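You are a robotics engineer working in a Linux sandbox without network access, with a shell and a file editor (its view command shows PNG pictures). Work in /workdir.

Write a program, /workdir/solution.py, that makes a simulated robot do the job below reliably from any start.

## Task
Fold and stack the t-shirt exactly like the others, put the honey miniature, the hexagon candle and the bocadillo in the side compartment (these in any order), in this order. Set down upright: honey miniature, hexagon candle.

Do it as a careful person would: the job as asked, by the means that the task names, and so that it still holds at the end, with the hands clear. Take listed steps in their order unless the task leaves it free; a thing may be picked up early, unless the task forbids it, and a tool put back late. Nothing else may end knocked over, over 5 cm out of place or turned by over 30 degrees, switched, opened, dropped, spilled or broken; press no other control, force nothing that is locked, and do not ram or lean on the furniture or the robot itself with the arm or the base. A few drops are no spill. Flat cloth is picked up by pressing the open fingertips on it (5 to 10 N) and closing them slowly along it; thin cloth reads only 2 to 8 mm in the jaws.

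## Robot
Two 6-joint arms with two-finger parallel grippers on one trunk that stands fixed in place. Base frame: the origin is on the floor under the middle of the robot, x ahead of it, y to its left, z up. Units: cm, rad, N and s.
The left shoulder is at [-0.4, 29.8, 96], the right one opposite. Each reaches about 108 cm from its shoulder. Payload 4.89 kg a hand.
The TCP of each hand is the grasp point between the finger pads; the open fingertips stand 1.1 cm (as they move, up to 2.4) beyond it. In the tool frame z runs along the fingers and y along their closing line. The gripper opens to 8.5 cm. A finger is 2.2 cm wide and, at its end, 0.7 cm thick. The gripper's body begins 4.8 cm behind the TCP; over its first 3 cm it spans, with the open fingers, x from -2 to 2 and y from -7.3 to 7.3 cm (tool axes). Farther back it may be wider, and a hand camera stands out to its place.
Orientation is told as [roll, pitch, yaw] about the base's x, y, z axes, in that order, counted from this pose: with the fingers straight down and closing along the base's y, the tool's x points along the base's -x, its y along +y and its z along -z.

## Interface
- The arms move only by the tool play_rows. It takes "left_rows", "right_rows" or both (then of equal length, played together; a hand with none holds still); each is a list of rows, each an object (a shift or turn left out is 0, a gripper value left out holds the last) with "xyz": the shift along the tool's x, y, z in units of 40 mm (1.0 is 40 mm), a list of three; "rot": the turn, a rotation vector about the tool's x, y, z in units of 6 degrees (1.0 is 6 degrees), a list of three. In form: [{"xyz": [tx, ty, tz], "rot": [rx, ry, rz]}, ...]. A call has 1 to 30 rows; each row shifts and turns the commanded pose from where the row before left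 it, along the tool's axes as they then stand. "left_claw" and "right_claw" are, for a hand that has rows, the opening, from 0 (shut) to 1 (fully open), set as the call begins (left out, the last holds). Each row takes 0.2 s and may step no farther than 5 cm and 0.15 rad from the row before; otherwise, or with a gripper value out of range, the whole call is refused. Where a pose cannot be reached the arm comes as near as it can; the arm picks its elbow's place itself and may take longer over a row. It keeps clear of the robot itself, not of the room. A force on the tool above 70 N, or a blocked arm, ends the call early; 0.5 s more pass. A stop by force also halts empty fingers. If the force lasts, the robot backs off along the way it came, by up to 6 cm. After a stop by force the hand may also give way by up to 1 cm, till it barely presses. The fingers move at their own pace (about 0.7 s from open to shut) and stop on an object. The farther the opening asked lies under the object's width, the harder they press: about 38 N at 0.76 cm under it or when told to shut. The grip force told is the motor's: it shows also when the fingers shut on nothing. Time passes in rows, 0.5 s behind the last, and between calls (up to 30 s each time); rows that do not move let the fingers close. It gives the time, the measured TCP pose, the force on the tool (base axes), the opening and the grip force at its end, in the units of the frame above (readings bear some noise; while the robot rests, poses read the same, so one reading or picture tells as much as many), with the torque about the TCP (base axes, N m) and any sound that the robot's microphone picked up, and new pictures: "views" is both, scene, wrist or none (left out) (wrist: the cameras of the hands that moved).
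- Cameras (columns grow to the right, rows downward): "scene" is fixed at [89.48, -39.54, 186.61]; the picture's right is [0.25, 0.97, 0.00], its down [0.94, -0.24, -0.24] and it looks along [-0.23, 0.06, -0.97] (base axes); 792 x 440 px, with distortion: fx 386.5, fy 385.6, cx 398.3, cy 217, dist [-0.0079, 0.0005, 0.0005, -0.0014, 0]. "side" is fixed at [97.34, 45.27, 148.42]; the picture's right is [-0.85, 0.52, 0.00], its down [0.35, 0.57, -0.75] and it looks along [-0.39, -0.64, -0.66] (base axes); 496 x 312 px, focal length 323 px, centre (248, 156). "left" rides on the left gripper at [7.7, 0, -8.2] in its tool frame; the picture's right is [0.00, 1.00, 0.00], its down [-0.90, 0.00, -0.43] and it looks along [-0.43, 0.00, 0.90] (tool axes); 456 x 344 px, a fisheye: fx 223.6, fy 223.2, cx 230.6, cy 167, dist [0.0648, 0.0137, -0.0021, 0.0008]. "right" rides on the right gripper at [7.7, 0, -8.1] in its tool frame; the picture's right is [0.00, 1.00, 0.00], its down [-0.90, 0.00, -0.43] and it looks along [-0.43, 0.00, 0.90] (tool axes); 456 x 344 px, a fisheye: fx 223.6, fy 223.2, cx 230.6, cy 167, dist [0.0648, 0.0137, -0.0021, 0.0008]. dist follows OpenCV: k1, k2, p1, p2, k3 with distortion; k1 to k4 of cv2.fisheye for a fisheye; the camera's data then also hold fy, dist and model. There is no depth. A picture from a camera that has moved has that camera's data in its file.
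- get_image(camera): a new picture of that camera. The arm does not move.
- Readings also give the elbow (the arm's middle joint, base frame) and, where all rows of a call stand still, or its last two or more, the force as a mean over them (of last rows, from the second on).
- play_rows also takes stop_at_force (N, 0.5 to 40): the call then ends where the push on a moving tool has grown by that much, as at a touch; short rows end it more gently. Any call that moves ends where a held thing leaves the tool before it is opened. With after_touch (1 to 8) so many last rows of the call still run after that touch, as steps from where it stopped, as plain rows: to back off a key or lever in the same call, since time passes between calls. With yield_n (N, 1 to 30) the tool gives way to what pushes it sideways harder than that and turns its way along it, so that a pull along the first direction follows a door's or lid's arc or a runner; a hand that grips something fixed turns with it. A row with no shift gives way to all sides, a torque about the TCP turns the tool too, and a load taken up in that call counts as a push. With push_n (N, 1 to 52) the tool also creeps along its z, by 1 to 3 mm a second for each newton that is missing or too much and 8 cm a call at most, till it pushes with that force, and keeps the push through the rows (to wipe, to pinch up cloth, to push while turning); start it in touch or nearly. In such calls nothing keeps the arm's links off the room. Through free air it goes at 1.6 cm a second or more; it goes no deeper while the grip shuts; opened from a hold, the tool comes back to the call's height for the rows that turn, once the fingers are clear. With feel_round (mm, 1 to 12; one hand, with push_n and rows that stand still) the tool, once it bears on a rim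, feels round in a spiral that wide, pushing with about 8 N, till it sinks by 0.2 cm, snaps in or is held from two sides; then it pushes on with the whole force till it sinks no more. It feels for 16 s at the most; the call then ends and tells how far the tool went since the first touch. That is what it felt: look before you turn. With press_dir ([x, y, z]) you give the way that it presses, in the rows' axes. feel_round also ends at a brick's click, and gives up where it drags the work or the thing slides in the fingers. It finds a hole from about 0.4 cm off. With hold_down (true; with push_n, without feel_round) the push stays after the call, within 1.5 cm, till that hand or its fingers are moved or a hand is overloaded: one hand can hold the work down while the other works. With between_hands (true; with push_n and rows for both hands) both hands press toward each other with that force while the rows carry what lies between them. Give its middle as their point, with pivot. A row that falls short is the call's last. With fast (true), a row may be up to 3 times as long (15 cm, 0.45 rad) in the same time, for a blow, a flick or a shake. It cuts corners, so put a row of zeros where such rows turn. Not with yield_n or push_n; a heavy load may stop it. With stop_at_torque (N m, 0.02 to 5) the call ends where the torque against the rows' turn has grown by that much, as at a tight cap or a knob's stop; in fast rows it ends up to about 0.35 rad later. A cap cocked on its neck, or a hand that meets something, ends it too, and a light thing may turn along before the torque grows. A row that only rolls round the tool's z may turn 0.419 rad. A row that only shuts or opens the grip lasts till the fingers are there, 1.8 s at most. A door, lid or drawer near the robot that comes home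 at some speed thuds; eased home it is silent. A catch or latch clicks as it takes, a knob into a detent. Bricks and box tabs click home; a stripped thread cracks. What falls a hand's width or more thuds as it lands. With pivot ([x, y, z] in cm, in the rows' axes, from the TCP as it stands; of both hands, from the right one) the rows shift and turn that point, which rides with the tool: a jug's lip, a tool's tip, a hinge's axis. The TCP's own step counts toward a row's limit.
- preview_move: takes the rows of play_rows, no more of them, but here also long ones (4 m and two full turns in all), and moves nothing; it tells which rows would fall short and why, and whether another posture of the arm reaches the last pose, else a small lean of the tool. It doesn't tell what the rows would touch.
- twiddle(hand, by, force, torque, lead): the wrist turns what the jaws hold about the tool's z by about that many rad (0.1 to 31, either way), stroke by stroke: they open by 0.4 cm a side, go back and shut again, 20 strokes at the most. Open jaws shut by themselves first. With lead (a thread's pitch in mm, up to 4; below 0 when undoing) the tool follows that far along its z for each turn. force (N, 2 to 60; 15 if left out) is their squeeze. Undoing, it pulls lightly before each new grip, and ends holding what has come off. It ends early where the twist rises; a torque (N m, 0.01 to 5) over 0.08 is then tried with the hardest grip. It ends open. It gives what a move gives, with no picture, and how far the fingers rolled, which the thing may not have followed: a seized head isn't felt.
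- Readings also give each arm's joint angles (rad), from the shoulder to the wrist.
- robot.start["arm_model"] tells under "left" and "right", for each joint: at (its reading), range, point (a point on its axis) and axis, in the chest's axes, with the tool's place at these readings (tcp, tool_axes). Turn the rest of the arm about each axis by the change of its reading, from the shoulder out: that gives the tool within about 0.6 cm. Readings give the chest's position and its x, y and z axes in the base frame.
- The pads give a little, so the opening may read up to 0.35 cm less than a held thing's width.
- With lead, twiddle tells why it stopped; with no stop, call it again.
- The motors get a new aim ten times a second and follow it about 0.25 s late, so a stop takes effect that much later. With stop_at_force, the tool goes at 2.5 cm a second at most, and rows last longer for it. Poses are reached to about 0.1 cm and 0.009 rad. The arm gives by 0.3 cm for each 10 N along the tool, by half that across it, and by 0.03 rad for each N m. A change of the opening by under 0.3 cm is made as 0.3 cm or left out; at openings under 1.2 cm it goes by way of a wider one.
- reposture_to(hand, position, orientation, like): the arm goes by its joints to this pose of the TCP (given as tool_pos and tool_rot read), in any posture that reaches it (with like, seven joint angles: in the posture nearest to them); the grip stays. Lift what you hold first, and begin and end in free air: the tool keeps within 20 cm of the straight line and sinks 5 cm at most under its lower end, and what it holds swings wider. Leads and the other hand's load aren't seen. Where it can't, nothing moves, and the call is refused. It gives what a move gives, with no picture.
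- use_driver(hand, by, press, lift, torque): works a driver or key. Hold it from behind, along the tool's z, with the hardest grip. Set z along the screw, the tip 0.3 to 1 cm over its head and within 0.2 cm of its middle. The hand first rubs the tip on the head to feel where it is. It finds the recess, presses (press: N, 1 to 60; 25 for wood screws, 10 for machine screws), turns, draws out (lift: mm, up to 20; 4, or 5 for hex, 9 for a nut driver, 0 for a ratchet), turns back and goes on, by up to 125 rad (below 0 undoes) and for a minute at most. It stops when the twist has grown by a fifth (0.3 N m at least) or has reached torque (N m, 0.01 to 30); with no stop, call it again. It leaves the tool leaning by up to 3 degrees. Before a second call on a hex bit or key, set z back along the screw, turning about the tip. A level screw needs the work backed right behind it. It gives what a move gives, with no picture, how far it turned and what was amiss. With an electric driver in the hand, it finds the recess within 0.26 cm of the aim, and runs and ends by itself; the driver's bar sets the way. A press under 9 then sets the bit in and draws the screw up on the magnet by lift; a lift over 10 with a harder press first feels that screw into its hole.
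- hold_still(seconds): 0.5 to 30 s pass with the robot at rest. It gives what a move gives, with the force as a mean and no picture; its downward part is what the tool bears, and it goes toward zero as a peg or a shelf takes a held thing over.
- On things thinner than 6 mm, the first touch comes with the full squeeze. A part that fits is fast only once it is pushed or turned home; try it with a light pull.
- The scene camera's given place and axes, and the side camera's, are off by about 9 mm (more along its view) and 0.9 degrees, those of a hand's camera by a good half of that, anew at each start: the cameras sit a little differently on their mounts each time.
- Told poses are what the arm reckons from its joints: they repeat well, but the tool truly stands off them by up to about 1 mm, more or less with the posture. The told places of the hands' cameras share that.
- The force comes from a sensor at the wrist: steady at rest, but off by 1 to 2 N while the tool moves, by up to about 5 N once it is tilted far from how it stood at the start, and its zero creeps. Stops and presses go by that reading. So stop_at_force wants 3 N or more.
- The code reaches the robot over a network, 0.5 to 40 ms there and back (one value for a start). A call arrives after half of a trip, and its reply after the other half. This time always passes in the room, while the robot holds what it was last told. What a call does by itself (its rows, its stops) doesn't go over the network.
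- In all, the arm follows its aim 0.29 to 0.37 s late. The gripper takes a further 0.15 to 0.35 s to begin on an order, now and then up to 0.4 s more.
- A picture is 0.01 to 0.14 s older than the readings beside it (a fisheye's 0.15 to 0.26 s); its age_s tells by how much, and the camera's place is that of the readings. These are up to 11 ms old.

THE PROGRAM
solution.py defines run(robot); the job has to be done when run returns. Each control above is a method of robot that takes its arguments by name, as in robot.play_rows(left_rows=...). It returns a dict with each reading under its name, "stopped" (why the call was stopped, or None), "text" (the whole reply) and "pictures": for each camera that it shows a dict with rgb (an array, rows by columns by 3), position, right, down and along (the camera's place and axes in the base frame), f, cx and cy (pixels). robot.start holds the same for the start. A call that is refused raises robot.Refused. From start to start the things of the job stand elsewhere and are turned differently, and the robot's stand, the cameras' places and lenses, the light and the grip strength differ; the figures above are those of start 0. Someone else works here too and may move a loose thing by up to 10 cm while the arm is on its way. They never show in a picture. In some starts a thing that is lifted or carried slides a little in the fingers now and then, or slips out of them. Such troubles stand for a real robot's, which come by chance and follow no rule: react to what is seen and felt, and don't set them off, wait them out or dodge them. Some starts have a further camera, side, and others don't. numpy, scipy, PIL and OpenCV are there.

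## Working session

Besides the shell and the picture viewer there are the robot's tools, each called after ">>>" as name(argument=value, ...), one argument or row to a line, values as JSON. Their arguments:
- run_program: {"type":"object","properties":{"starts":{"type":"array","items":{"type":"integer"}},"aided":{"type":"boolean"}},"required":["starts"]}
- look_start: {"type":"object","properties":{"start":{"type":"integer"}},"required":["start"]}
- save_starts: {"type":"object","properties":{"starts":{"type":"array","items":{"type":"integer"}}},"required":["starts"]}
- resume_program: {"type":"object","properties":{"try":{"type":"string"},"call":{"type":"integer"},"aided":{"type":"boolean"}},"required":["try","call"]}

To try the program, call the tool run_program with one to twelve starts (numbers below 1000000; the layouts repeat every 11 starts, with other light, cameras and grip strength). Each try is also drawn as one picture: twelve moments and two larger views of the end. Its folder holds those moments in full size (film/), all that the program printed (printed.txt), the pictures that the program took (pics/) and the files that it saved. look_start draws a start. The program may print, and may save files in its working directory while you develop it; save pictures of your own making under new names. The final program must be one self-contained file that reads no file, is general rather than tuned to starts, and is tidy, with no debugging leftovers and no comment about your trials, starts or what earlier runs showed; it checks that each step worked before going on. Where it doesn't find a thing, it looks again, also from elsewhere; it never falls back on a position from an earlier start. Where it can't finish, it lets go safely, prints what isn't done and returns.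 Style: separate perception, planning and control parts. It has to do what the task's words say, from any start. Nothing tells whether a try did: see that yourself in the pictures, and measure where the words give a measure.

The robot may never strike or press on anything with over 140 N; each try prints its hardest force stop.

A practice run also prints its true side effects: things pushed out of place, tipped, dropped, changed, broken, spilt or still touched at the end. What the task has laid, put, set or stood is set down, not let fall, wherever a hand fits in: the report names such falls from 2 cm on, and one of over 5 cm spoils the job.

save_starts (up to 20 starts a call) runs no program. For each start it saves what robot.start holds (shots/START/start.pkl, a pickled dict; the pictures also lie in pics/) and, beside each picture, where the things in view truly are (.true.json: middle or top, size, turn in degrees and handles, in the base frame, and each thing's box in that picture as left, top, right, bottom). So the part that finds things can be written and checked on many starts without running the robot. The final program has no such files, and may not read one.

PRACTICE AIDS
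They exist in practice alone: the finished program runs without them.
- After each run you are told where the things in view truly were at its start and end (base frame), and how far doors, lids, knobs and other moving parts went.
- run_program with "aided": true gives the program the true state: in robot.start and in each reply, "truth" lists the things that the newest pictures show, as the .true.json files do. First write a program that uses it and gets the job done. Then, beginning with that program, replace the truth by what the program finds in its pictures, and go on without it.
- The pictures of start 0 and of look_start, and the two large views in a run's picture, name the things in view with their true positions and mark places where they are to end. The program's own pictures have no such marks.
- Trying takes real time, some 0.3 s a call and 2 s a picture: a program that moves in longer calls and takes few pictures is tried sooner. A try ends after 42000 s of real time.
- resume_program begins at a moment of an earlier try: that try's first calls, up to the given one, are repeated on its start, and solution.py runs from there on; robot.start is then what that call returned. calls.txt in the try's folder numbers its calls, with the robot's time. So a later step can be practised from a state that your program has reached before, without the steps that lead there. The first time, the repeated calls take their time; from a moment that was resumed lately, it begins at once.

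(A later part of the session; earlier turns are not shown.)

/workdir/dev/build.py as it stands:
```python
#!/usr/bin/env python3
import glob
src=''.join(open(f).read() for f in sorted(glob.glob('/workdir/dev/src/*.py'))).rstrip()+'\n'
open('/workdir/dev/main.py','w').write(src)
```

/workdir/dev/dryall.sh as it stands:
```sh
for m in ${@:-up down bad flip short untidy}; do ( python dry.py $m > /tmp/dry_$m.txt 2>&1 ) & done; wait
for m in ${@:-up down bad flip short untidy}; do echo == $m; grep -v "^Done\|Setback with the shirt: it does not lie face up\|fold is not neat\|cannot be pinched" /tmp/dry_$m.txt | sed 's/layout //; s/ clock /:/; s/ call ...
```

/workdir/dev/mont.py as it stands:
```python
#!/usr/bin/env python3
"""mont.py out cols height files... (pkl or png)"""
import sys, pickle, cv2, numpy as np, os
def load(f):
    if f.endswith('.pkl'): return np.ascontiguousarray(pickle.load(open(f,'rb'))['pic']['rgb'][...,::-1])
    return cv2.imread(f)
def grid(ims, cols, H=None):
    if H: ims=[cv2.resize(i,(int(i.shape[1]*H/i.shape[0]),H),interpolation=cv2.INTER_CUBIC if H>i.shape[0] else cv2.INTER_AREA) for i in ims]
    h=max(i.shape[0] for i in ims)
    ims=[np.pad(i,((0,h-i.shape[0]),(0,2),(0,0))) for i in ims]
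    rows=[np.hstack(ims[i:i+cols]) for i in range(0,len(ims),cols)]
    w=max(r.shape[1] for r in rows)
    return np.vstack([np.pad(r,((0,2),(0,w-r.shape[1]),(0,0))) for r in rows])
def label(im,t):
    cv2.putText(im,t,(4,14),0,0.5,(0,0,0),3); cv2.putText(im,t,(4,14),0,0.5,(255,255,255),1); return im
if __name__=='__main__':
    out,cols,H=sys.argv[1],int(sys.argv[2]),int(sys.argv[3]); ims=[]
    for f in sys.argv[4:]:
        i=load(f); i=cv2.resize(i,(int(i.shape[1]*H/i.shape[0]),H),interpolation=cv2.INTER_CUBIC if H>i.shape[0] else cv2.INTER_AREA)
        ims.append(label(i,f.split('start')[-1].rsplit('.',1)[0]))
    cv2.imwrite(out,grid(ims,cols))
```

```bash
cd /workdir/dev; cat src/70_control.py src/80_scene.py
```

```text
# ======================================================================================
# Control
# ======================================================================================

class Arms:
    """Moves of the two hands, and what they feel. A way is a dict of poses by hand."""

    def __init__(self, robot):
        self.robot = robot
        self.reading = robot.start
        self.aim = {hand: np.zeros(6) for hand in HANDS}
        self._take_stock(HANDS)

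    def _take_stock(self, hands):
        for hand in hands:
            self.aim[hand] = pose_of(np.array(self.reading[hand + "_tool_pos"]), self.reading[hand + "_tool_rot"],
                                     self.aim[hand][3])

    def width(self, hand):
        return self.reading[hand + "_width"]

    def force(self, hand):
        return np.array(self.reading[hand + "_force"])

    def holds_cloth(self, hand):
        return 0.04 < self.width(hand) < THICKEST_CLOTH

    def span(self):
        return float(np.linalg.norm(self.aim["left"][:3] - self.aim["right"][:3]))

    def _play(self, rows, jaws, **options):
        """One call of rows; False if it ended early."""
        for hand in rows:
            options[hand + "_rows"] = rows[hand]
            if jaws is not None:
                options[hand + "_claw"] = float(np.clip(jaws / OPEN, 0, 1))
        try:
            self.reading = self.robot.play_rows(**options)
            complete = not (self.reading["stopped"] or any(words in self.reading["text"] for words in ("short by", "would meet")))
        except self.robot.Refused:
            self.reading, complete = self.robot.hold_still(seconds=0.5), False
        if not complete:
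            self._take_stock(rows)
        return complete

    def attempt(self, *ways, pace=PLAIN, jaws=None, rest=0, **options):
        """Go through the ways, then keep still for `rest` rows; False if the move ended early."""
        paths = {hand: np.pad(path, ((0, rest), (0, 0)), "edge") for hand, path in trajectory(self.aim, ways, pace).items()}
        if pace.step > 5 or pace.turn > 0.15:
            options["fast"] = True
        for first in range(0, len(next(iter(paths.values()))), 30):
            rows = {hand: rows_along(self.aim[hand], path[first:first + 30]) for hand, path in paths.items()}
            self.aim.update({hand: path[first:first + 30][-1] for hand, path in paths.items()})
            if not self._play(rows, jaws, **options):
                return False
        return True

    def go(self, *ways, **options):
        """Go through the ways; it is a setback if the hands end far from the last of them."""
        if not self.attempt(*ways, **options):
            if any(np.linalg.norm(self.aim[hand][:3] - p[:3]) > 3 for hand, p in ways[-1].items()):
                raise Setback(self.reading["stopped"] or "an arm fell short of its aim")

    def move(self, hand, *poses, **options):
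        self.go(*({hand: p} for p in poses), **options)

    def travel(self, way, rest=0):
        """Bring empty hands to a way, first up and clear of what stands on the table."""
        risen = {hand: self.aim[hand] + UP * max(0, min(p[2], TABLE_Z + 17) - self.aim[hand][2]) for hand, p in way.items()}
        self.attempt(risen, way, pace=BRISK, jaws=OPEN, rest=rest)

    def set_jaws(self, hands, width):
        for _ in range(2):
            if self._play({hand: [{}] for hand in hands}, width):
                break

    def let_go(self, hands, width, back, up):
        """Open just enough, draw the fingers out along themselves, and rise."""
        self.set_jaws(hands, width)
        drawn = {hand: self.aim[hand] - np.r_[tool_axes(self.aim[hand])[:, 2] * back, 0, 0, 0] for hand in hands}
        self.attempt(drawn, {hand: p + UP * up for hand, p in drawn.items()}, pace=Pace(6, 0.14, 1))

    def touch_down(self, hand, depth, force=3):
        """Sink until something bears the hand; False if nothing does."""
        return not self.attempt({hand: self.aim[hand] - UP * depth}, pace=FEELING, stop_at_force=force)

    def _press(self, way, force):
        free = {hand: self.force(hand)[2] for hand in way}
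        self.go(way)
        for _ in range(5):
            lacking = {hand: force - (self.force(hand)[2] - free[hand]) for hand in way}
            if max(lacking.values()) < 1:
                break
            self.go({hand: self.aim[hand] - UP * np.clip((lacking[hand] + 2) * 0.05, 0, 0.3) for hand in way})

    def pinch(self, way, width, force, farther, wanted=None):
        """Press open fingertips on cloth and shut them, one hand after the other so that neither drags what lies beneath.

        A hand that gets less than wanted tries again farther in.
        """
        hands, wanted = list(way), wanted or dict.fromkeys(way, FIRM_CLOTH)
        self.go({hand: p + UP * 12 for hand, p in way.items()}, {hand: p + UP * 2 for hand, p in way.items()},
                pace=BRISK, jaws=width)
        for tries_left in (2, 1, 0):
            self._press(way, force)
            for hand in way:
                self.set_jaws([hand], 0)
            way = {hand: p + shift(farther[hand]) for hand, p in way.items() if self.width(hand) < wanted[hand]}
            if not way or not tries_left:
                break
            self.set_jaws(way, 1.5)
            self.go({hand: self.aim[hand] + UP * 2.5 for hand in way})
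            self.go({hand: p + UP * 2 for hand, p in way.items()}, jaws=width, rest=3)
        if not all(self.holds_cloth(hand) for hand in hands):
            self.let_go(hands, 2.5, 0, 10)
            raise Setback("a pinch did not get the cloth alone")

    def carry(self, *ways, **options):
        """Go through the ways with cloth in every hand that moves."""
        self.go(*ways, **options)
        if not all(self.holds_cloth(hand) for hand in ways[-1]):
            raise Setback("the cloth slipped out")

    def stretch(self, most, step, tension):
        """Draw the hands apart until the cloth between them is taut."""
        apart = np.r_[unit(self.aim["left"][:3] - self.aim["right"][:3]), 0, 0, 0]
        slack = self.force("right") - self.force("left")
        for _ in range(round(most / step)):
            self.carry({hand: self.aim[hand] + apart * SIDE[hand] * step / 2 for hand in HANDS})
            if (self.force("right") - self.force("left") - slack) @ apart[:3] / 2 > tension:
                break

    def grasp(self, hand, width):
        """Close on a rigid thing of about this width, firmly but not hard; False if there is none."""
        for squeeze in (0.45, 0.8, 1.15):
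            self.set_jaws([hand], width - squeeze)
            if self.reading[hand + "_grip_force"] > 12:
                return True
        return False


# ======================================================================================
# The job
# ======================================================================================

class Scene:
    """What the robot knows of the table, and the looks by which it learns it."""

    OVERLOOKS = ((44, 42, 0.2), (55, 20, -0.3), (35, 70, -0.4))
    # height, turn, back, side and lean of the views that calibrate a hand's camera
    CALIBRATION = ((95, -0.6, 30, 0, 0.7), (98, -2.7, 8, 0, 0), (112, -1.5, 14, 10, 0), (92, 0, 6, 10, 0),
                   (100, 1.5, 10, -8, 0), (112, 2.7, 14, 0, 0), (95, 0.6, 30, 0, 0.7), (112, 0, 16, 0, 0))

    def __init__(self, robot, arms):
        self.robot, self.arms = robot, arms
        self.errors = {}
        self.table = self.hamper = self.hamper_home = self.pile_z = self.pile_in_hamper = None
        self.gifts = []
        self.board = []             # places on the board that the gifts stand on

    @property
    def pile(self):
        return self.hamper.moved(*self.pile_in_hamper)

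    @property
    def gift_places(self):
        return [spot.place for spot in self.gifts]

    def camera(self, name):
        return Camera(self.robot.get_image(camera=name)["pictures"][name], self.errors.get(name))

    def look(self, hand, xy, z, turn=0.0, back=0.0, side=0.0, lean=0.0):
        """A picture of a place from above. The other hand, if it is empty and near, makes room."""
        way, other = {hand: camera_pose(hand, xy, z, turn, back, side, lean)}, OTHER[hand]
        if distance(self.arms.aim[other], xy) < 44 and not self.arms.holds_cloth(other):
            aside = xy[:2] + 45 * unit(ARM_BASE[other][:2] + (30, SIDE[other] * 20) - xy[:2])
            way[other] = pose(aside, 106, radial(other, xy), 0.3)
        self.arms.travel(way, rest=3)
        return self.camera(hand)

    def park(self, *hands):
        self.arms.travel({hand: pose((35, SIDE[hand] * 62), 112, 0) for hand in hands})

    def overlooks(self):
        """Pictures of the whole table from one vantage after another."""
        cameras = []
        for x, y, inward in self.OVERLOOKS:
            self.arms.travel({hand: pose((x, SIDE[hand] * y), 128, -SIDE[hand] * inward) for hand in HANDS}, rest=3)
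            cameras += [self.camera(name) for name in self.robot.start["pictures"]]
            yield cameras

    def survey(self):
        """Find the pile, the hamper, the table and the gifts, and calibrate the hands' cameras on the way."""
        for cameras in self.overlooks():
            rough = spot_pile(cameras)
            close = rough is not None and self._measure_pile(rough)
            self.table = find_table(cameras + close, rough) if close else None
            if self.table is not None:
                self.hamper_home = self.hamper
                self.gifts = spot_gifts(close, self.table, self.pile)
                self.find_gifts(self.nearest_hand(self.gift_places or [rough]), len(GIFT_KINDS))
                self.board = self.gift_places
                return True
        raise Setback("no pile of folded shirts in sight")

    def _measure_pile(self, rough):
        """Look at the pile's logo from all round with either hand; gives the pictures, or none if it is no pile."""
        logo, spread, cameras = np.r_[rough, TABLE_Z + 4.2], (5, 5, 0.25), []
        for hand in sorted(HANDS, key=lambda hand: radius(hand, rough)):
            self.park(OTHER[hand])
            pictures = [self.look(hand, logo, *view).picture for view in self.CALIBRATION]
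            fit = calibrate(pictures, logo, spread)
            if fit is not None:
                (self.errors[hand], logo), spread = fit, 0.1
                cameras = [Camera(picture, fit[0]) for picture in pictures] + cameras
        if not cameras:
            return []
        pile, misfit = fit_pile(cameras[-1], logo)
        self.hamper, _ = fit_hamper(cameras[-1], [pile.moved(4.7), pile.moved(-4.7, 0, np.pi)])
        self.pile_in_hamper = (*self.hamper.local(pile.origin), wrap(pile.angle - self.hamper.angle))
        self.pile_z = logo[2] + LOGO_DEPTH
        return cameras if misfit < 1 else []

    @staticmethod
    def nearest_hand(places):
        return min(HANDS, key=lambda hand: radius(hand, places).max())

    def follow_hamper(self, camera, own_doing=False):
        """Take the hamper's place from a picture that plainly shows it elsewhere. Where someone else put it, it belongs."""
        _, believed = fit_hamper(camera, [self.hamper], 0.5, 0.02)
        if believed < 0.05:
            hamper, contrast = fit_hamper(camera, [self.hamper], 11, 0.4)
            if contrast > max(0.05, 1.4 * believed):
                if self.hamper is self.hamper_home and not own_doing:
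                    self.hamper_home = hamper
                self.hamper = hamper

    def find_gifts(self, hand, count, packed=()):
        """Look for so many loose gifts: where they were last seen, then all round the hamper."""
        areas = [np.mean(self.gift_places, 0)] if self.gifts else []
        areas += list(self.hamper([(0, 26), (24, 14), (-24, 14), (26, -14), (-26, -14), (0, -26)]))
        cameras = []
        for area in areas:
            if outside(self.table, area) < 5 and radius(hand, area) < 105:
                cameras += [self.look(hand, area, 106, 0, back, side) for back, side in ((11, 0), (3, -8), (3, 8))]
                self.gifts = [spot for spot in spot_gifts(cameras, self.table, self.pile)
                              if all(distance(spot.place, place) > 3 for place in packed)]
                if len(self.gifts) >= count:
                    break

    def find_shirt(self):
        """The footprint of the loose shirt, seen from the near side and from above its far end."""
        for cameras in self.overlooks():
            rough = spot_loose_cloth(cameras, self.table, self.pile)
            if rough is not None:
                hand = "right" if radius("right", rough) < 110 else self.nearest_hand([rough])
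                beyond = rough + 8 * heading(radial(hand, rough))
                views = [self.look(hand, rough, 108, back=16), self.look(hand, beyond, 95, -2.75, 8, 0, -0.45)]
                footprint = cloth_footprint(views, rough, self.pile)
                if footprint is not None:
                    return footprint
        raise Setback("no loose shirt in sight")


class HamperMover:
    """Slides the hamper by its end wall to where both hands can work in it, and back home."""

    HAND = "left"
    WALL = (HAMPER_SIZE[0] / 2 - 0.4, 3.5)      # between two of the gifts' places

    def __init__(self, arms, scene):
        self.arms, self.scene = arms, scene

    def is_at(self, goal, tolerance):
        hamper = self.scene.hamper
        return distance(hamper.origin, goal.origin) < tolerance and abs(wrap(hamper.angle - goal.angle)) < tolerance / 20

    def bring(self, goal, tolerance):
        for _ in range(4):
            if self.is_at(goal, tolerance):
                return
            self._slide(hamper_route(self.scene.hamper, goal, self.scene.board + self.scene.gift_places))
            camera = self.scene.look(self.HAND, goal.origin, 112, back=16)
            self.scene.hamper, _ = fit_hamper(camera, [goal], 11, 0.5)
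        if not self.is_at(goal, tolerance):
            raise Setback("the hamper would not slide")

    def bring_home(self):
        self.bring(self.scene.hamper_home, 3.5)
        return True

    def _slide(self, route):
        hand, arms = self.HAND, self.arms
        yaw = natural_yaw(hand, route[0](self.WALL), route[0].angle, np.pi)
        for lean in np.arange(0, 0.61, 0.05):
            poses = [pose(frame(self.WALL), RIM_Z - 1.8, yaw + frame.angle - route[0].angle, lean) for frame in route]
            if all(arm_state(hand, p)[0] > 1.5 for p in poses):
                break
        if not arms.holds_cloth(OTHER[hand]):
            self.scene.park(OTHER[hand])
        arms.travel({hand: poses[0] + UP * 14})
        arms.move(hand, poses[0] + UP * 9, jaws=2.8, rest=3)
        arms.move(hand, poses[0] + UP * 3)
        if not arms.touch_down(hand, 3, 6):
            arms.set_jaws([hand], 0)
            if arms.width(hand) > 0.3:
                arms.attempt(*({hand: p} for p in poses[1:]), pace=SLIDING)
        arms.let_go([hand], 2.4, 0, 12)
```

```bash
cd /workdir/dev; cat src/85_shirt.py src/90_gifts.py
```

```text
class ShirtFolder:
    """From a heap to a folded shirt on the pile. After a setback it begins again from what it then holds or sees.

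    The shirt lies down face up if the right hand has its right sleeve and the left hand its left hem corner.
    """

    ROUNDS = 8
    MIDDLE_X = -6.7         # pile frame: where the middle of the doubled shirt is laid,
    HEM_Y = 8.2             # and its hem
    SIDE_LINE = 10.0        # from the shirt's middle to the line along which it is lifted again
    LINE_Y = {"right": 4.0, "left": -8.3}

    def __init__(self, arms, scene, mover):
        self.arms, self.scene, self.mover = arms, scene, mover
        self.sites = LaySites(scene.table, scene.gift_places, LAY_DRIFT)
        self.next_grip = None       # where to take the shirt up again, if that is known
        self.keeper = "right"       # the hand that keeps hold, should both hold it after a setback
        self.true_ends = set()      # the hands that hold an end of the diagonal
        self.untouched = True
        self.on_pile = False

    def fold(self):
        """True once the shirt lies neatly on the pile."""
        scene = self.scene
        for _ in range(self.ROUNDS):
            try:
                place = working_place(scene.hamper, scene.table, scene.gift_places, self.sites)
                holder = self.take_up()
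                if holder != self.mover.HAND:
                    self.mover.bring(place, 2.5)
                self.take_diagonal(holder)
                shirt = self.check_lay(self.lay_out())
                self.lay_double(*self.take_shoulders(shirt))
                self.fold_sides()
                self.check_fold()
                return True
            except Setback as setback:
                print("Setback with the shirt:", setback)
        return False

    def take_up(self):
        """Let the shirt hang from one hand, and tell which."""
        arms = self.arms
        holders = [hand for hand in (self.keeper, OTHER[self.keeper]) if arms.holds_cloth(hand)] or [self._pinch_loose_shirt()]
        holder, free = holders[0], OTHER[holders[0]]
        self.next_grip, self.on_pile = None, False
        self.true_ends &= {holder}
        if free in holders and arms.span() > 36:
            self._change_hands(holder)
            return holder
        top = hang_pose(holder, 49.5 if self.untouched and self.true_ends else 45)
        self.untouched = False
        if arms.width(free) < 2:
            arms.let_go([free], 4, 8, 4)
        arms.travel({free: side_view(free, top, 0, 40) + UP * 6})
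        start, reach = arms.aim[holder], radius(holder, arms.aim[holder])
        above = np.r_[start[:2] - max(0, reach - 88) * heading(radial(holder, start)), 133, start[3:]]
        lift = [start + UP * 12, above] if start[2] < 120 else []
        arms.carry(*({holder: p} for p in lift + [top - UP * 8, top]), pace=SWAYLESS)
        return holder

    def _grips(self):
        """Places at which to try and take up the loose shirt, the best first."""
        if self.next_grip is not None:
            yield self.next_grip
        for choose in [sleeve_grip] * 2 * self.untouched + [protruding_grip, middle_grip]:
            yield choose(self.scene.find_shirt())

    def _pinch_loose_shirt(self):
        """Pinch the shirt wherever it lies, and tell with which hand."""
        arms = self.arms
        for grip in self._grips():
            hand, p = loose_pinch(grip, self.scene.hamper)
            if p is None:
                continue
            try:
                if not grip.on_sleeve:
                    arms.travel({hand: p + UP * 18})
                    arms.move(hand, p + UP * 10, jaws=4)
                    arms.touch_down(hand, 10, 4)
                    p = arms.aim[hand]
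                arms.pinch({hand: p}, 4, 3, {hand: grip.inward * (0.7 if grip.on_sleeve else 1.5)})
            except Setback as setback:
                print("Setback with the shirt:", setback)
                continue
            self.true_ends = {hand} if grip.on_sleeve else set()
            return hand
        self.next_grip = None
        raise Setback("it could not be taken up")

    def take_diagonal(self, holder):
        """The lowest point of a shirt that hangs from a sleeve is the far hem corner, and the other way round."""
        length = self._catch_lowest(OTHER[holder])
        if holder not in self.true_ends or length < 43:
            self._change_hands(OTHER[holder])
            self._catch_lowest(holder)
        self.true_ends = set(HANDS)

    def _catch_lowest(self, hand):
        """Take the lowest point of the hanging shirt; gives how far it hung down."""
        arms, holder = self.arms, OTHER[hand]
        bite, turns = 1.4, [0.55, 0.15, -0.25, -0.65]
        for _ in range(5):
            top, cameras = arms.aim[holder], []
            for turn in turns:
                arms.move(hand, side_view(hand, top, turn, 20), pace=BRISK, jaws=OPEN, rest=2)
                cameras.append(self.scene.camera(hand))
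            turns.reverse()
            cloth = hanging_cloth(cameras, top)
            if cloth is None:
                continue
            tip = lowest_point(cloth, top)
            if tip[2] > CATCH_Z + 4.5:
                arms.carry({holder: top - UP * (tip[2] - CATCH_Z)}, pace=LOWERING)
                continue
            p = catch_pose(hand, cloth, tip, bite)
            back = -shift(heading(p[3]))
            arms.move(hand, p + 9 * back - 4.5 * UP, p - 4 * UP, p, pace=Pace(5, 0.3, 2))
            arms.set_jaws([hand], 0)
            if arms.width(hand) >= FIRM_CLOTH:
                self.keeper = hand
                return top[2] - tip[2]
            arms.set_jaws([hand], OPEN)
            arms.move(hand, p - 4 * UP, p + 14 * back - 4 * UP)
            bite += 0.5
        self.put_down()
        raise Setback("the lowest corner was not caught")

    def _change_hands(self, keeper):
        """Of two hands that hold the shirt, one rises with it while the other sinks and lets go."""
        arms, top, across = self.arms, hang_pose(keeper, 45), np.array([0.0, 1.0])
        span, steep = min(arms.span(), 45), SIDE[keeper] * 0.9
        slope = np.arcsin((arms.aim["left"][2] - arms.aim["right"][2]) / arms.span())
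        middle = top[:3] - SIDE[keeper] * span / 2 * np.r_[across * np.cos(steep), np.sin(steep)]
        ways = swing(arms.aim, middle, across, span, np.linspace(slope, steep, 5)[1:], [1.2] * 4)
        ways[-1][keeper] = top
        arms.carry(*ways, pace=SWAYLESS)
        arms.let_go([OTHER[keeper]], OPEN, 15, 0)
        arms.move(OTHER[keeper], side_view(OTHER[keeper], top, 0.55, 28), rest=6)

    def lay_out(self):
        """Stretch the diagonal and drag the shirt flat, collar first; gives the frame of the site."""
        arms, scene = self.arms, self.scene
        site, _ = self.sites.beside(scene.hamper)
        ends = {hand: site(DIAGONAL[hand]) for hand in HANDS}
        track = Frame((ends["left"] + ends["right"]) / 2, site.angle - HANG_SKEW)
        high = np.sign(arms.aim["left"][2] - arms.aim["right"][2])
        arms.carry(*swing(arms.aim, np.r_[track((0, LAY_RUN)), 111], track.x, 45, (0.87 * high, 0.35 * high, 0.087),
                          (1.04, 0.97, 0.9)), pace=SWAYLESS)
        arms.stretch(9, 1.5, 1.3)
        if arms.span() < 47:
            raise Setback("the hands do not hold the ends of its diagonal")
        half = arms.span() / 2 - 0.4

        def way(run, height, lean):
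            poses = {}
            for hand in HANDS:
                lowest = 6.5 if outside(scene.hamper(HAMPER_BOX), ends[hand]) < 7 else 3
                place = track((SIDE[hand] * half, run + track.local(ends[hand])[1] * (height < 8)))
                poses[hand] = cloth_hold(hand, np.r_[place, TABLE_Z + max(height + SIDE[hand] * 2.15, lowest)], lean)
            return poses

        arms.carry(way(LAY_RUN, 27, 0.75), way(LAY_RUN - 7, 19, 0.7), way(4, 8.1, 0.6), way(0, 3, 0.55), pace=LOWERING)
        arms.let_go(["right"], 4, 5, 6)
        return site

    def check_lay(self, site):
        """The shirt's frame, if it lies face up with its shoulders fit for a pinch. If only they are amiss, the hem stays held."""
        arms, scene = self.arms, self.scene
        for back, side in ((16, 0), (6, -8)):
            camera = scene.look("right", site((0, 36)), 112, 0, back, side)
            scene.follow_hamper(camera)
            shirt, misfit, face_up = fit_collar(camera, site.moved(*LAY_DRIFT), scene.pile)
            if misfit < GOOD_COLLAR and face_up:
                break
        if face_up and misfit >= GOOD_COLLAR:
            raise Setback("its shoulders do not lie flat")
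        if face_up and shoulder_pinches(shirt, scene.hamper) is None:
            self.sites = LaySites(scene.table, scene.gift_places, (*site.local(shirt.origin), wrap(shirt.angle - site.angle)))
            raise Setback("its shoulders cannot be pinched where they lie")
        corner, self.true_ends = arms.aim["left"][:2], set()
        arms.let_go(["left"], 4, 5, 6)
        if misfit < GOOD_COLLAR:
            x = -SHOULDER_X if face_up else SHOULDER_X
            self.next_grip = Grip(shirt((x, top_edge(x) - 1.5)), -shirt.y, False)
        else:
            inward = unit(site(DIAGONAL["right"]) - corner)
            self.next_grip = Grip(corner + 4 * inward, inward, False)
        if not face_up:
            raise Setback("it does not lie face up")
        return shirt

    def take_shoulders(self, shirt):
        """Pinch both shoulders and lift; gives where each hand holds the shirt, and its yaw against the shirt's."""
        arms, pinches = self.arms, shoulder_pinches(shirt, self.scene.hamper)
        arms.pinch({hand: p for hand, (_, p) in pinches.items()}, SHOULDER_JAWS, 4,
                   dict.fromkeys(HANDS, -0.3 * shirt.y), dict.fromkeys(HANDS, 0.19))
        self.next_grip, self.keeper = None, "right"
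        arms.carry(*({hand: arms.aim[hand] + shift(-10 * shirt.y, z) for hand in HANDS} for z in (24, 42)), pace=SWAYLESS)
        return ({hand: np.array([SIDE[hand] * x, top_edge(x) - 0.55 * SHOULDER_BITE]) for hand, (x, _) in pinches.items()},
                {hand: wrap(p[3] - azimuth(-SIDE[hand] * shirt.x)) for hand, (_, p) in pinches.items()})

    def lay_double(self, holds, twists):
        """Lay the lower half on the pile, hem first, and bring the shoulders back over it, so the chest is on top."""
        arms, pile, top = self.arms, self.scene.pile, self.scene.pile_z
        middle, length = (holds["left"] + holds["right"]) / 2
        half = holds["left"][0] - middle

        def way(y, z, lean=0.0):
            poses = {}
            for hand in HANDS:
                longer, inward = holds[hand][1] - length, -SIDE[hand] * pile.x
                place = pile((self.MIDDLE_X + middle + SIDE[hand] * half, y + longer * (z < 6)))
                poses[hand] = np.r_[place, top + z + longer * (z >= 6),
                                    natural_yaw(hand, place, azimuth(inward) + 0.7 * twists[hand]),
                                    inward * (0.25 + max(0, z - 15) / 100) - pile.y * lean]
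            return poses

        arms.carry(way(self.HEM_Y - 2.5, length + 8), way(self.HEM_Y + 5, length + 4.5), pace=SWAYLESS)
        arms.stretch(3, 1.0, 0.9)
        half = arms.span() / 2 - 0.2
        crease = (self.HEM_Y - 30.3) / 2
        upright, end = length - (self.HEM_Y - crease) - 0.8, 11.3 - (NECK_Y - length)
        arms.carry(way(self.HEM_Y + 5, length + 0.5), way(self.HEM_Y - 17, length - 9.2), way(crease - 1.2, upright), pace=LOWERING)
        arms.go(way(crease + 0.5 * upright, 0.68 * upright, 0.45), way(end - 2, 4, 0.9), way(end, 1.6, 0.9), pace=LAYING)
        arms.let_go(HANDS, 2.5, 3.4, 10)
        self.next_grip = Grip(pile((self.MIDDLE_X - 5, 10.5)), -pile.y, False)

    def fold_sides(self):
        """Lift the doubled shirt along one side line, then lay it from the far sleeve on, so both sides fold under."""
        arms, scene, width = self.arms, self.scene, 5.5
        for back, side in ((16, 0), (6, 8)):
            camera = scene.look("right", scene.pile((self.MIDDLE_X, 0)), 112, 0, back, side)
            scene.follow_hamper(camera)
            logo = logo_point(camera, scene.pile((self.MIDDLE_X, 0)), scene.pile_z + 0.6)
            if logo is not None:
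                break
        else:
            raise Setback("the chest print does not show on the doubled shirt")
        pile, top = scene.pile, scene.pile_z
        middle = pile.local(logo) - LOGO_AT
        if abs(middle[0] - self.MIDDLE_X) > 2.5 or abs(middle[1] - 0.3) > 1.5:
            raise Setback("its halves do not lie on one another")
        pinches = {hand: pinch_pose(hand, pile(middle + (self.SIDE_LINE, self.LINE_Y[hand])), top + 0.2,
                                    pile.angle + np.pi * (hand == "right"), width, 0.4, 0.3) for hand in HANDS}
        if any(p is None for p in pinches.values()):
            raise Setback("the side line is out of reach")
        arms.pinch(pinches, width, 7, {hand: 0.7 * SIDE[hand] * pile.y for hand in HANDS}, {"right": 0.46, "left": 0.28})
        self.next_grip, self.keeper = None, "left"
        ys = {hand: pile.local(arms.aim[hand])[1] - middle[1] + 0.7 for hand in HANDS}

        def way(x, z, lean=0.0):
            askew = min(z / 20, 1) * 0.8        # the sleeve's weight swings the hanging cloth toward the hem
            return {hand: np.r_[pile((x, ys[hand] + askew)), top + z, p[3], p[4:] * (1 - lean / 2) - pile.x * lean]
                    for hand, p in pinches.items()}

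        hanging, across = 35.65 - width / 2, 21.25 - width / 2
        arms.carry(way(middle[0] + self.SIDE_LINE - 3, 12), way(6, hanging + 1.5), way(9, hanging + 1.5), pace=Pace(4.5, 0.14, 4))
        slack = arms.span()
        arms.stretch(2.4, 0.8, 1.0)
        ys = {hand: y - SIDE[hand] * (arms.span() - slack - 0.3) / 2 for hand, y in ys.items()}
        end = self.SIDE_LINE - 0.97 * width / 2 - 0.3
        arms.carry(way(9, hanging - 1), way(-PILE_HALF[0] - 3, across, 0.2), pace=LOWERING)
        arms.go(way(0.48 * across - PILE_HALF[0], 0.7 * across, 0.6), way(end - 2, 4.6, 1.0), way(end, 2.0, 1.0), pace=LAYING)
        arms.let_go(HANDS, 2.2, 4.5, 10)
        self.next_grip, self.on_pile = Grip(pile((-5, 11.2)), -pile.y, False), True
        self._pat()

    def _pat(self):
        """Press the creases down at the four corners."""
        pile = self.scene.pile
        for x in (7.3, -7.0):
            pats = {hand: pinch_pose(hand, pile((x, y)), self.scene.pile_z + 0.7, pile.angle + np.pi * (hand == "right"), 0, 0.4, 0.3)
                    for hand, y in (("right", 6.0), ("left", -8.5))}
            pats = {hand: p for hand, p in pats.items() if p is not None}
            if pats:
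                above = {hand: p + UP * 7 for hand, p in pats.items()}
                self.arms.go(above, pace=BRISK, jaws=3)
                self.arms.attempt(pats, pace=LOWERING)
                self.arms.go(above)

    def check_fold(self):
        scene = self.scene
        for back, side in ((14, 0), (4, 6), (4, -6), (14, 10)):
            overhang, offset = judge_fold(scene.look("right", scene.pile.origin, 112, 0, back, side), scene.pile, scene.pile_z)
            if overhang < 2.0 and offset < 2.3:
                return
        raise Setback("the fold is not neat")

    def put_down(self):
        """Lower whatever cloth the hands still hold onto the free part of the table."""
        arms = self.arms
        holders = [hand for hand in HANDS if arms.holds_cloth(hand)]
        if holders:
            holder, site = holders[-1], self.sites.beside(self.scene.hamper)[0]
            if len(holders) > 1:
                arms.let_go(holders[:1], 4, 8, 4)
                self.scene.park(holders[0])
            place = site((-4 * SIDE[OTHER[holder]], 30))
            arms.attempt({holder: arms.aim[holder] + UP * max(0, 130 - arms.aim[holder][2])},
                         *({holder: pose(place, z, radial(holder, place), 0.6)} for z in (130, TABLE_Z + 6)), pace=SWAYLESS)
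            arms.let_go([holder], 4, 0, 15)


class GiftPacker:
    """Carries the gifts into the side compartment, upright and no higher than its rim demands."""

    TRIES = 9
    SLOT_PITCH = 8.3

    def __init__(self, arms, scene):
        self.arms, self.scene = arms, scene
        self.packed = []

    def missing(self):
        names = [gift.kind.name for gift in self.packed]
        return [kind.name for kind in GIFT_KINDS if kind.name not in names] if len(names) < len(GIFT_KINDS) else []

    def slots(self):
        return self.scene.hamper([(COMPARTMENT_X, y) for y in (-self.SLOT_PITCH, 0, self.SLOT_PITCH)])

    def pack(self):
        scene = self.scene
        hand = scene.nearest_hand(scene.gift_places + list(self.slots()))
        scene.park(OTHER[hand])
        unsure = True
        for _ in range(self.TRIES):
            taken = [gift.place for gift in self.packed]
            if unsure or not scene.gifts:
                scene.follow_hamper(scene.look(hand, scene.hamper.origin, 112, back=14))
                scene.find_gifts(hand, len(GIFT_KINDS) - len(taken), taken)
            if not scene.gifts:
                return
            try:
                self._pack_one(hand, taken)
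                unsure = False
            except Setback as setback:
                print("Setback with a gift:", setback)
                self.arms.let_go([hand], min(self.arms.width(hand) + 1.5, OPEN), 0, 12)
                unsure = True
            if not self.missing():
                return

    def _pack_one(self, hand, taken):
        arms, scene = self.arms, self.scene
        free = [slot for slot in self.slots() if all(distance(slot, place) > 5.5 for place in taken)]
        if not free:
            raise Setback("no room in the compartment")
        slot = max(free, key=lambda slot: distance(slot, np.mean(scene.gift_places, 0)))

        def neighbours(spot):
            return taken + [other.place for other in scene.gifts if other is not spot]

        spot = min(scene.gifts, key=lambda spot: low_route(spot.place, slot, neighbours(spot), scene.pile)[1])
        gift = self._inspect(hand, spot.sign, spot.place)
        if gift is None:
            raise Setback("it does not stand upright where it was seen")
        if not self._in_compartment(gift):
            self._carry(hand, gift, slot, neighbours(spot))
            gift = self._inspect(hand, spot.sign, slot)
            if gift is None or not self._in_compartment(gift):
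                raise Setback("it does not stand in the compartment")
        scene.gifts = [other for other in scene.gifts if other is not spot]
        self.packed.append(gift)

    def _in_compartment(self, gift):
        x, y = self.scene.hamper.local(gift.place)
        return abs(x - COMPARTMENT_X) < 3 and abs(y) < HAMPER_SIZE[1] / 2 - 2.2

    def _inspect(self, hand, sign, place):
        for back, side in ((3, 0), (0, 4), (1, -4)):
            gift = fit_gift(self.scene.look(hand, place, 93, 0, back, side), sign, place, BOARD_Z)
            if gift is not None:
                return gift
        return None

    def _carry(self, hand, gift, slot, neighbours):
        arms, scene, width = self.arms, self.scene, gift.kind.width
        over_foot = max(0.4, gift.kind.height - 3.4) - finger_retreat(width)
        final_yaw = natural_yaw(hand, slot, scene.hamper.angle, np.pi)
        yaw = gift_yaw(hand, gift, neighbours, final_yaw)
        grip = pose(gift.place, BOARD_Z + over_foot, yaw)
        arms.move(hand, grip + UP * 11, grip + UP * 6, pace=BRISK, jaws=width + 2.5)
        if arms.touch_down(hand, 6, 5) and arms.aim[hand][2] > grip[2] + 1:
            raise Setback("a finger came down on something")
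        if not arms.grasp(hand, width):
            raise Setback("the jaws closed on nothing")
        via, _ = low_route(gift.place, slot, neighbours, scene.pile)
        z = RIM_Z + 1.1 + over_foot
        arms.move(hand, pose(gift.place, z, yaw), pose(via, z, final_yaw), pose(slot, z, final_yaw),
                  pose(slot, HAMPER_FLOOR_Z + 1.4 + over_foot, final_yaw), pace=CARRYING)
        if arms.reading[hand + "_grip_force"] < 5:
            raise Setback("it slipped out")
        arms.touch_down(hand, 2.4)
        arms.let_go([hand], arms.width(hand) + 1.5, 0, 12)


def run(robot):
    def worked(step):
        try:
            return step()
        except (Setback, robot.Refused) as trouble:
            print("Stopped:", trouble)
            return False

    arms = Arms(robot)
    scene = Scene(robot, arms)
    mover, packer = HamperMover(arms, scene), GiftPacker(arms, scene)
    folded, at_home = False, True
    if worked(scene.survey):
        folder = ShirtFolder(arms, scene, mover)
        folded = worked(folder.fold)
        worked(folder.put_down)
        if folder.on_pile:
            worked(packer.pack)
        at_home = worked(mover.bring_home)
    worked(lambda: scene.park(*HANDS))
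    undone = ["fold the t-shirt neatly onto its pile"] * (not folded) + ["bring the hamper back to its place"] * (not at_home)
    undone += [f"put the {name} in the side compartment" for name in packer.missing()]
    print("Not done: " + "; ".join(undone) if undone else "Done.")
```

```bash
cd /workdir/dev; cat t40.py; python build.py; time bash dryall.sh
```

```text
import sys,time; from main import *; from data import *
W=pickle.load(open('world17.pkl','rb')); ims=[]; drift=eval(sys.argv[1]) if len(sys.argv)>1 else LAY_DRIFT
SH=np.array([(-15,0),(15,0),(15,26),(21,23),(25,31),(15,39),(5,44),(-5,44),(-15,39),(-25,31),(-21,23),(-15,26)])
for k,w in sorted(W.items()):
    im=np.full((400,330,3),255,np.uint8); px=lambda p:np.round(np.c_[(np.array(p).reshape(-1,2)[:,0]+10)*2,(100-np.array(p).reshape(-1,2)[:,1])*2]).astype(np.int32); t0=time.process_time()
    H=Frame(*w['hamper']); S=LaySites(w['table'],w['gifts'],drift); wp=working_place(H,w['table'],w['gifts'],S); site,c=S.beside(wp); sw=site(S.SWEEP+S.COLLAR); ly=site.moved(*drift)
    cv2.polylines(im,[px(w['table'])],True,(120,70,0),2); cv2.polylines(im,[px(hamper_outline(H))],True,(0,150,0),1)
    if wp is not H: cv2.polylines(im,[px(hamper_outline(wp))],True,(0,150,0),2)
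    for g in w['gifts']: cv2.circle(im,tuple(px(g)[0]),4,(255,0,0),-1)
    for h in HANDS: cv2.circle(im,tuple(px(ARM_BASE[h][:2])[0]),5,(0,0,0),-1)
    cv2.polylines(im,[px(ly(SH))],True,(200,150,0),1)
    sh=ly(LaySites.SHOULDERS)
    for p in sh: cv2.circle(im,tuple(px(p)[0]),2,(0,0,255),-1)
    print(k,'stay %.2f'%S.beside(H)[1],'site %.1f %.1f %.0f cost %.2f'%(*site.origin,np.degrees(site.angle)%360,c),'' if wp is H else (wp.origin,round(np.degrees(wp.angle))),'clear',outside(hamper_outline(wp),sh).round(1),'edge',(-outside(w['table'],sh)).round(1),'gift %.1f'%outside(sw,w['gifts']).min(),'margin',pile_margin(as_placement(wp)[None])[0].round(0),'cpu %.1f'%(time.process_time()-t0))
    ims.append(label(im,str(k)))
save(ims,6)
== up
/workdir/dev/harness.py:22: UserWarning: Gimbal lock detected. Setting third angle to zero since it is not possible to uniquely determine all angles.;  try: s.last = r = s.r.play_rows(**k); s.calls += 1;/workdir/dev/dry.py:11: UserWarning: Gimbal lock detected. Setting third angle to zero since it is not possible to uniquely determine all angles.;  out=old(**kw);0:250;1:251;2:259;3:217;4:216;5:215;6:216;7:253;8:216;9:249;10:253;

== down
/workdir/dev/harness.py:22: UserWarning: Gimbal lock detected. Setting third angle to zero since it is not possible to uniquely determine all angles.;  try: s.last = r = s.r.play_rows(**k); s.calls += 1;/workdir/dev/dry.py:11: UserWarning: Gimbal lock detected. Setting third angle to zero since it is not possible to uniquely determine all angles.;  out=old(**kw);0:323;1:323;2:331;3:289;4:289;5:289;6:289;7:326;8:290;9:322;10:325;

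== bad
/workdir/dev/harness.py:22: UserWarning: Gimbal lock detected. Setting third angle to zero since it is not possible to uniquely determine all angles.;  try: s.last = r = s.r.play_rows(**k); s.calls += 1;/workdir/dev/dry.py:11: UserWarning: Gimbal lock detected. Setting third angle to zero since it is not possible to uniquely determine all angles.;  out=old(**kw);Setback with the shirt: its shoulders do not lie flat;0:283;Setback with the shirt: its shoulders do not lie flat;1:284;Setback with the shirt: its shoulders do not lie flat;2:292;Setback with the shirt: its shoulders do not lie flat;3:250;Setback with the shirt: its shoulders do not lie flat;4:249;Setback with the shirt: its shoulders do not lie flat;5:249;Setback with the shirt: its shoulders do not lie flat;6:250;Setback with the shirt: its shoulders do not lie flat;7:287;Setback with the shirt: its shoulders do not lie flat;8:251;Setback with the shirt: its shoulders do not lie flat;9:283;Setback with the shirt: its shoulders do not lie flat;10:286;

== flip
/workdir/dev/harness.py:22: UserWarning: Gimbal lock detected. Setting third angle to zero since it is not possible to uniquely determine all angles.;  try: s.last = r = s.r.play_rows(**k); s.calls += 1;/workdir/dev/dry.py:11: UserWarning: Gimbal lock detected. Setting third angle to zero since it is not possible to uniquely determine all angles.;  out=old(**kw);0:320;1:322;2:340;3:288;4:287;5:287;6:287;7:325;8:288;9:320;10:323;

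== short
/workdir/dev/harness.py:22: UserWarning: Gimbal lock detected. Setting third angle to zero since it is not possible to uniquely determine all angles.;  try: s.last = r = s.r.play_rows(**k); s.calls += 1;/workdir/dev/dry.py:11: UserWarning: Gimbal lock detected. Setting third angle to zero since it is not possible to uniquely determine all angles.;  out=old(**kw);0:278;1:279;2:287;3:245;4:244;5:244;6:245;7:282;8:245;9:278;10:281;

== untidy
/workdir/dev/harness.py:22: UserWarning: Gimbal lock detected. Setting third angle to zero since it is not possible to uniquely determine all angles.;  try: s.last = r = s.r.play_rows(**k); s.calls += 1;/workdir/dev/dry.py:11: UserWarning: Gimbal lock detected. Setting third angle to zero since it is not possible to uniquely determine all angles.;  out=old(**kw);0:382;1:384;2:393;3:348;4:348;5:347;6:350;7:387;8:351;9:381;10:386;

real	2m54.008s
user	5m31.176s
sys	0m8.820s
```

```bash
cd /workdir/dev; sed -i 's/hamper_outline(H)/H(HAMPER_BOX)/g; s/hamper_outline(wp)/wp(HAMPER_BOX)/g' t40.py; python t40.py; cat data.py | head -40
```

```text
0 stay 0.66 site 109.4 -5.5 228 cost 0.07 (array([62.5,  7.5]), 225) clear [40.3 11.3] edge [31.3 30.2] gift 11.4 margin [22. 22.  6.] cpu 2.6
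1 stay 1.02 site 107.5 -9.5 224 cost 0.04 (array([57.5,  2.5]), 215) clear [40.  11.4] edge [32.3 33.1] gift 11.3 margin [23. 28. 16.] cpu 2.7
2 stay 0.01 site 108.2 10.3 232 cost 0.57 (array([75. , 17.5]), 185) clear [28.4  8.4] edge [4.8 8.4] gift 34.4 margin [18.  2.  8.] cpu 2.7
3 stay 0.28 site 111.5 -11.5 224 cost 0.28  clear [37.   8.8] edge [35.8 38.1] gift 17.6 margin [22. 35. 12.] cpu 2.6
4 stay 0.74 site 107.2 -10.7 232 cost 0.74  clear [36.2  7.2] edge [32.6 37.3] gift 17.4 margin [18. 42. 18.] cpu 2.8
5 stay 0.58 site 99.4 -25.6 220 cost 0.58  clear [31.7  8.4] edge [19.3 21.8] gift 6.2 margin [18. 38. 12.] cpu 2.8
6 stay 0.18 site 107.5 -14.5 224 cost 0.18  clear [38.1  9.4] edge [23.7 24. ] gift 10.5 margin [17. 28. 13.] cpu 2.9
7 stay 2.76 site 105.5 -12.5 224 cost 0.03 (array([60. ,  2.5]), 205) clear [39.9 12.5] edge [30.7 32. ] gift 12.3 margin [21. 25. 18.] cpu 2.8
8 stay 0.24 site 90.8 -36.3 212 cost 0.24  clear [27.3 10.1] edge [ 9.  15.5] gift 8.8 margin [ 5. 35. 15.] cpu 2.8
9 stay 2.97 site 110.5 -8.5 224 cost 0.07 (array([55.,  0.]), 235) clear [39.2 10.7] edge [35.  35.6] gift 12.2 margin [26. 34. 12.] cpu 2.7
10 stay 1.25 site 110.5 -7.5 224 cost 0.07 (array([65. ,  7.5]), 215) clear [39.9 11.3] edge [30.5 31.2] gift 9.7 margin [19. 19.  7.] cpu 2.7
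import glob, pickle, os, re, cv2, numpy as np
from mont import grid, label
np.set_printoptions(precision=2, suppress=True, linewidth=200)
S13=(44,45,134,47,48,49,50,51,52,53,54,145)
def load(run,s,tag):
    return [pickle.load(open(f,'rb')) for f in sorted(glob.glob(f'/workdir/runs/{run}_start{s}/[0-9]*.pkl')) if re.fullmatch(tag,re.sub(r'^\d+','',os.path.basename(f)[:-4]))]
def truth(ds,name):
    for d in ds:
        for t in d.get('truth') or []:
            if t['name']==name and not (name.startswith('folded') and t['centre'][2]<77): return t
def show(f,lo,hi): return cv2.applyColorMap(np.clip((f.T[::-1]-lo)/(hi-lo)*255,0,255).astype(np.uint8),cv2.COLORMAP_TURBO)
def rgbplan(cam,frame,box,z,cell):
    g=np.stack(np.meshgrid(np.arange(box[0],box[1],cell),np.arange(box[2],box[3],cell),indexing='ij'),-1)
    uv=cam.project(np.dstack([frame(g),np.full(g.shape[:2],z)])).astype(np.float32)
    im=np.ascontiguousarray(cv2.remap(cam.rgb,uv[...,0],uv[...,1],cv2.INTER_CUBIC).transpose(1,0,2)[::-1,:,::-1])
    px=lambda p: np.round(np.stack([(frame.local(p)[...,0]-box[0])/cell, g.shape[1]-1-(frame.local(p)[...,1]-box[2])/cell],-1)).astype(np.int32)
    return im,px
def save(ims,cols,name='a'): cv2.imwrite(f'/workdir/v/{name}.png',grid(ims,cols))
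```

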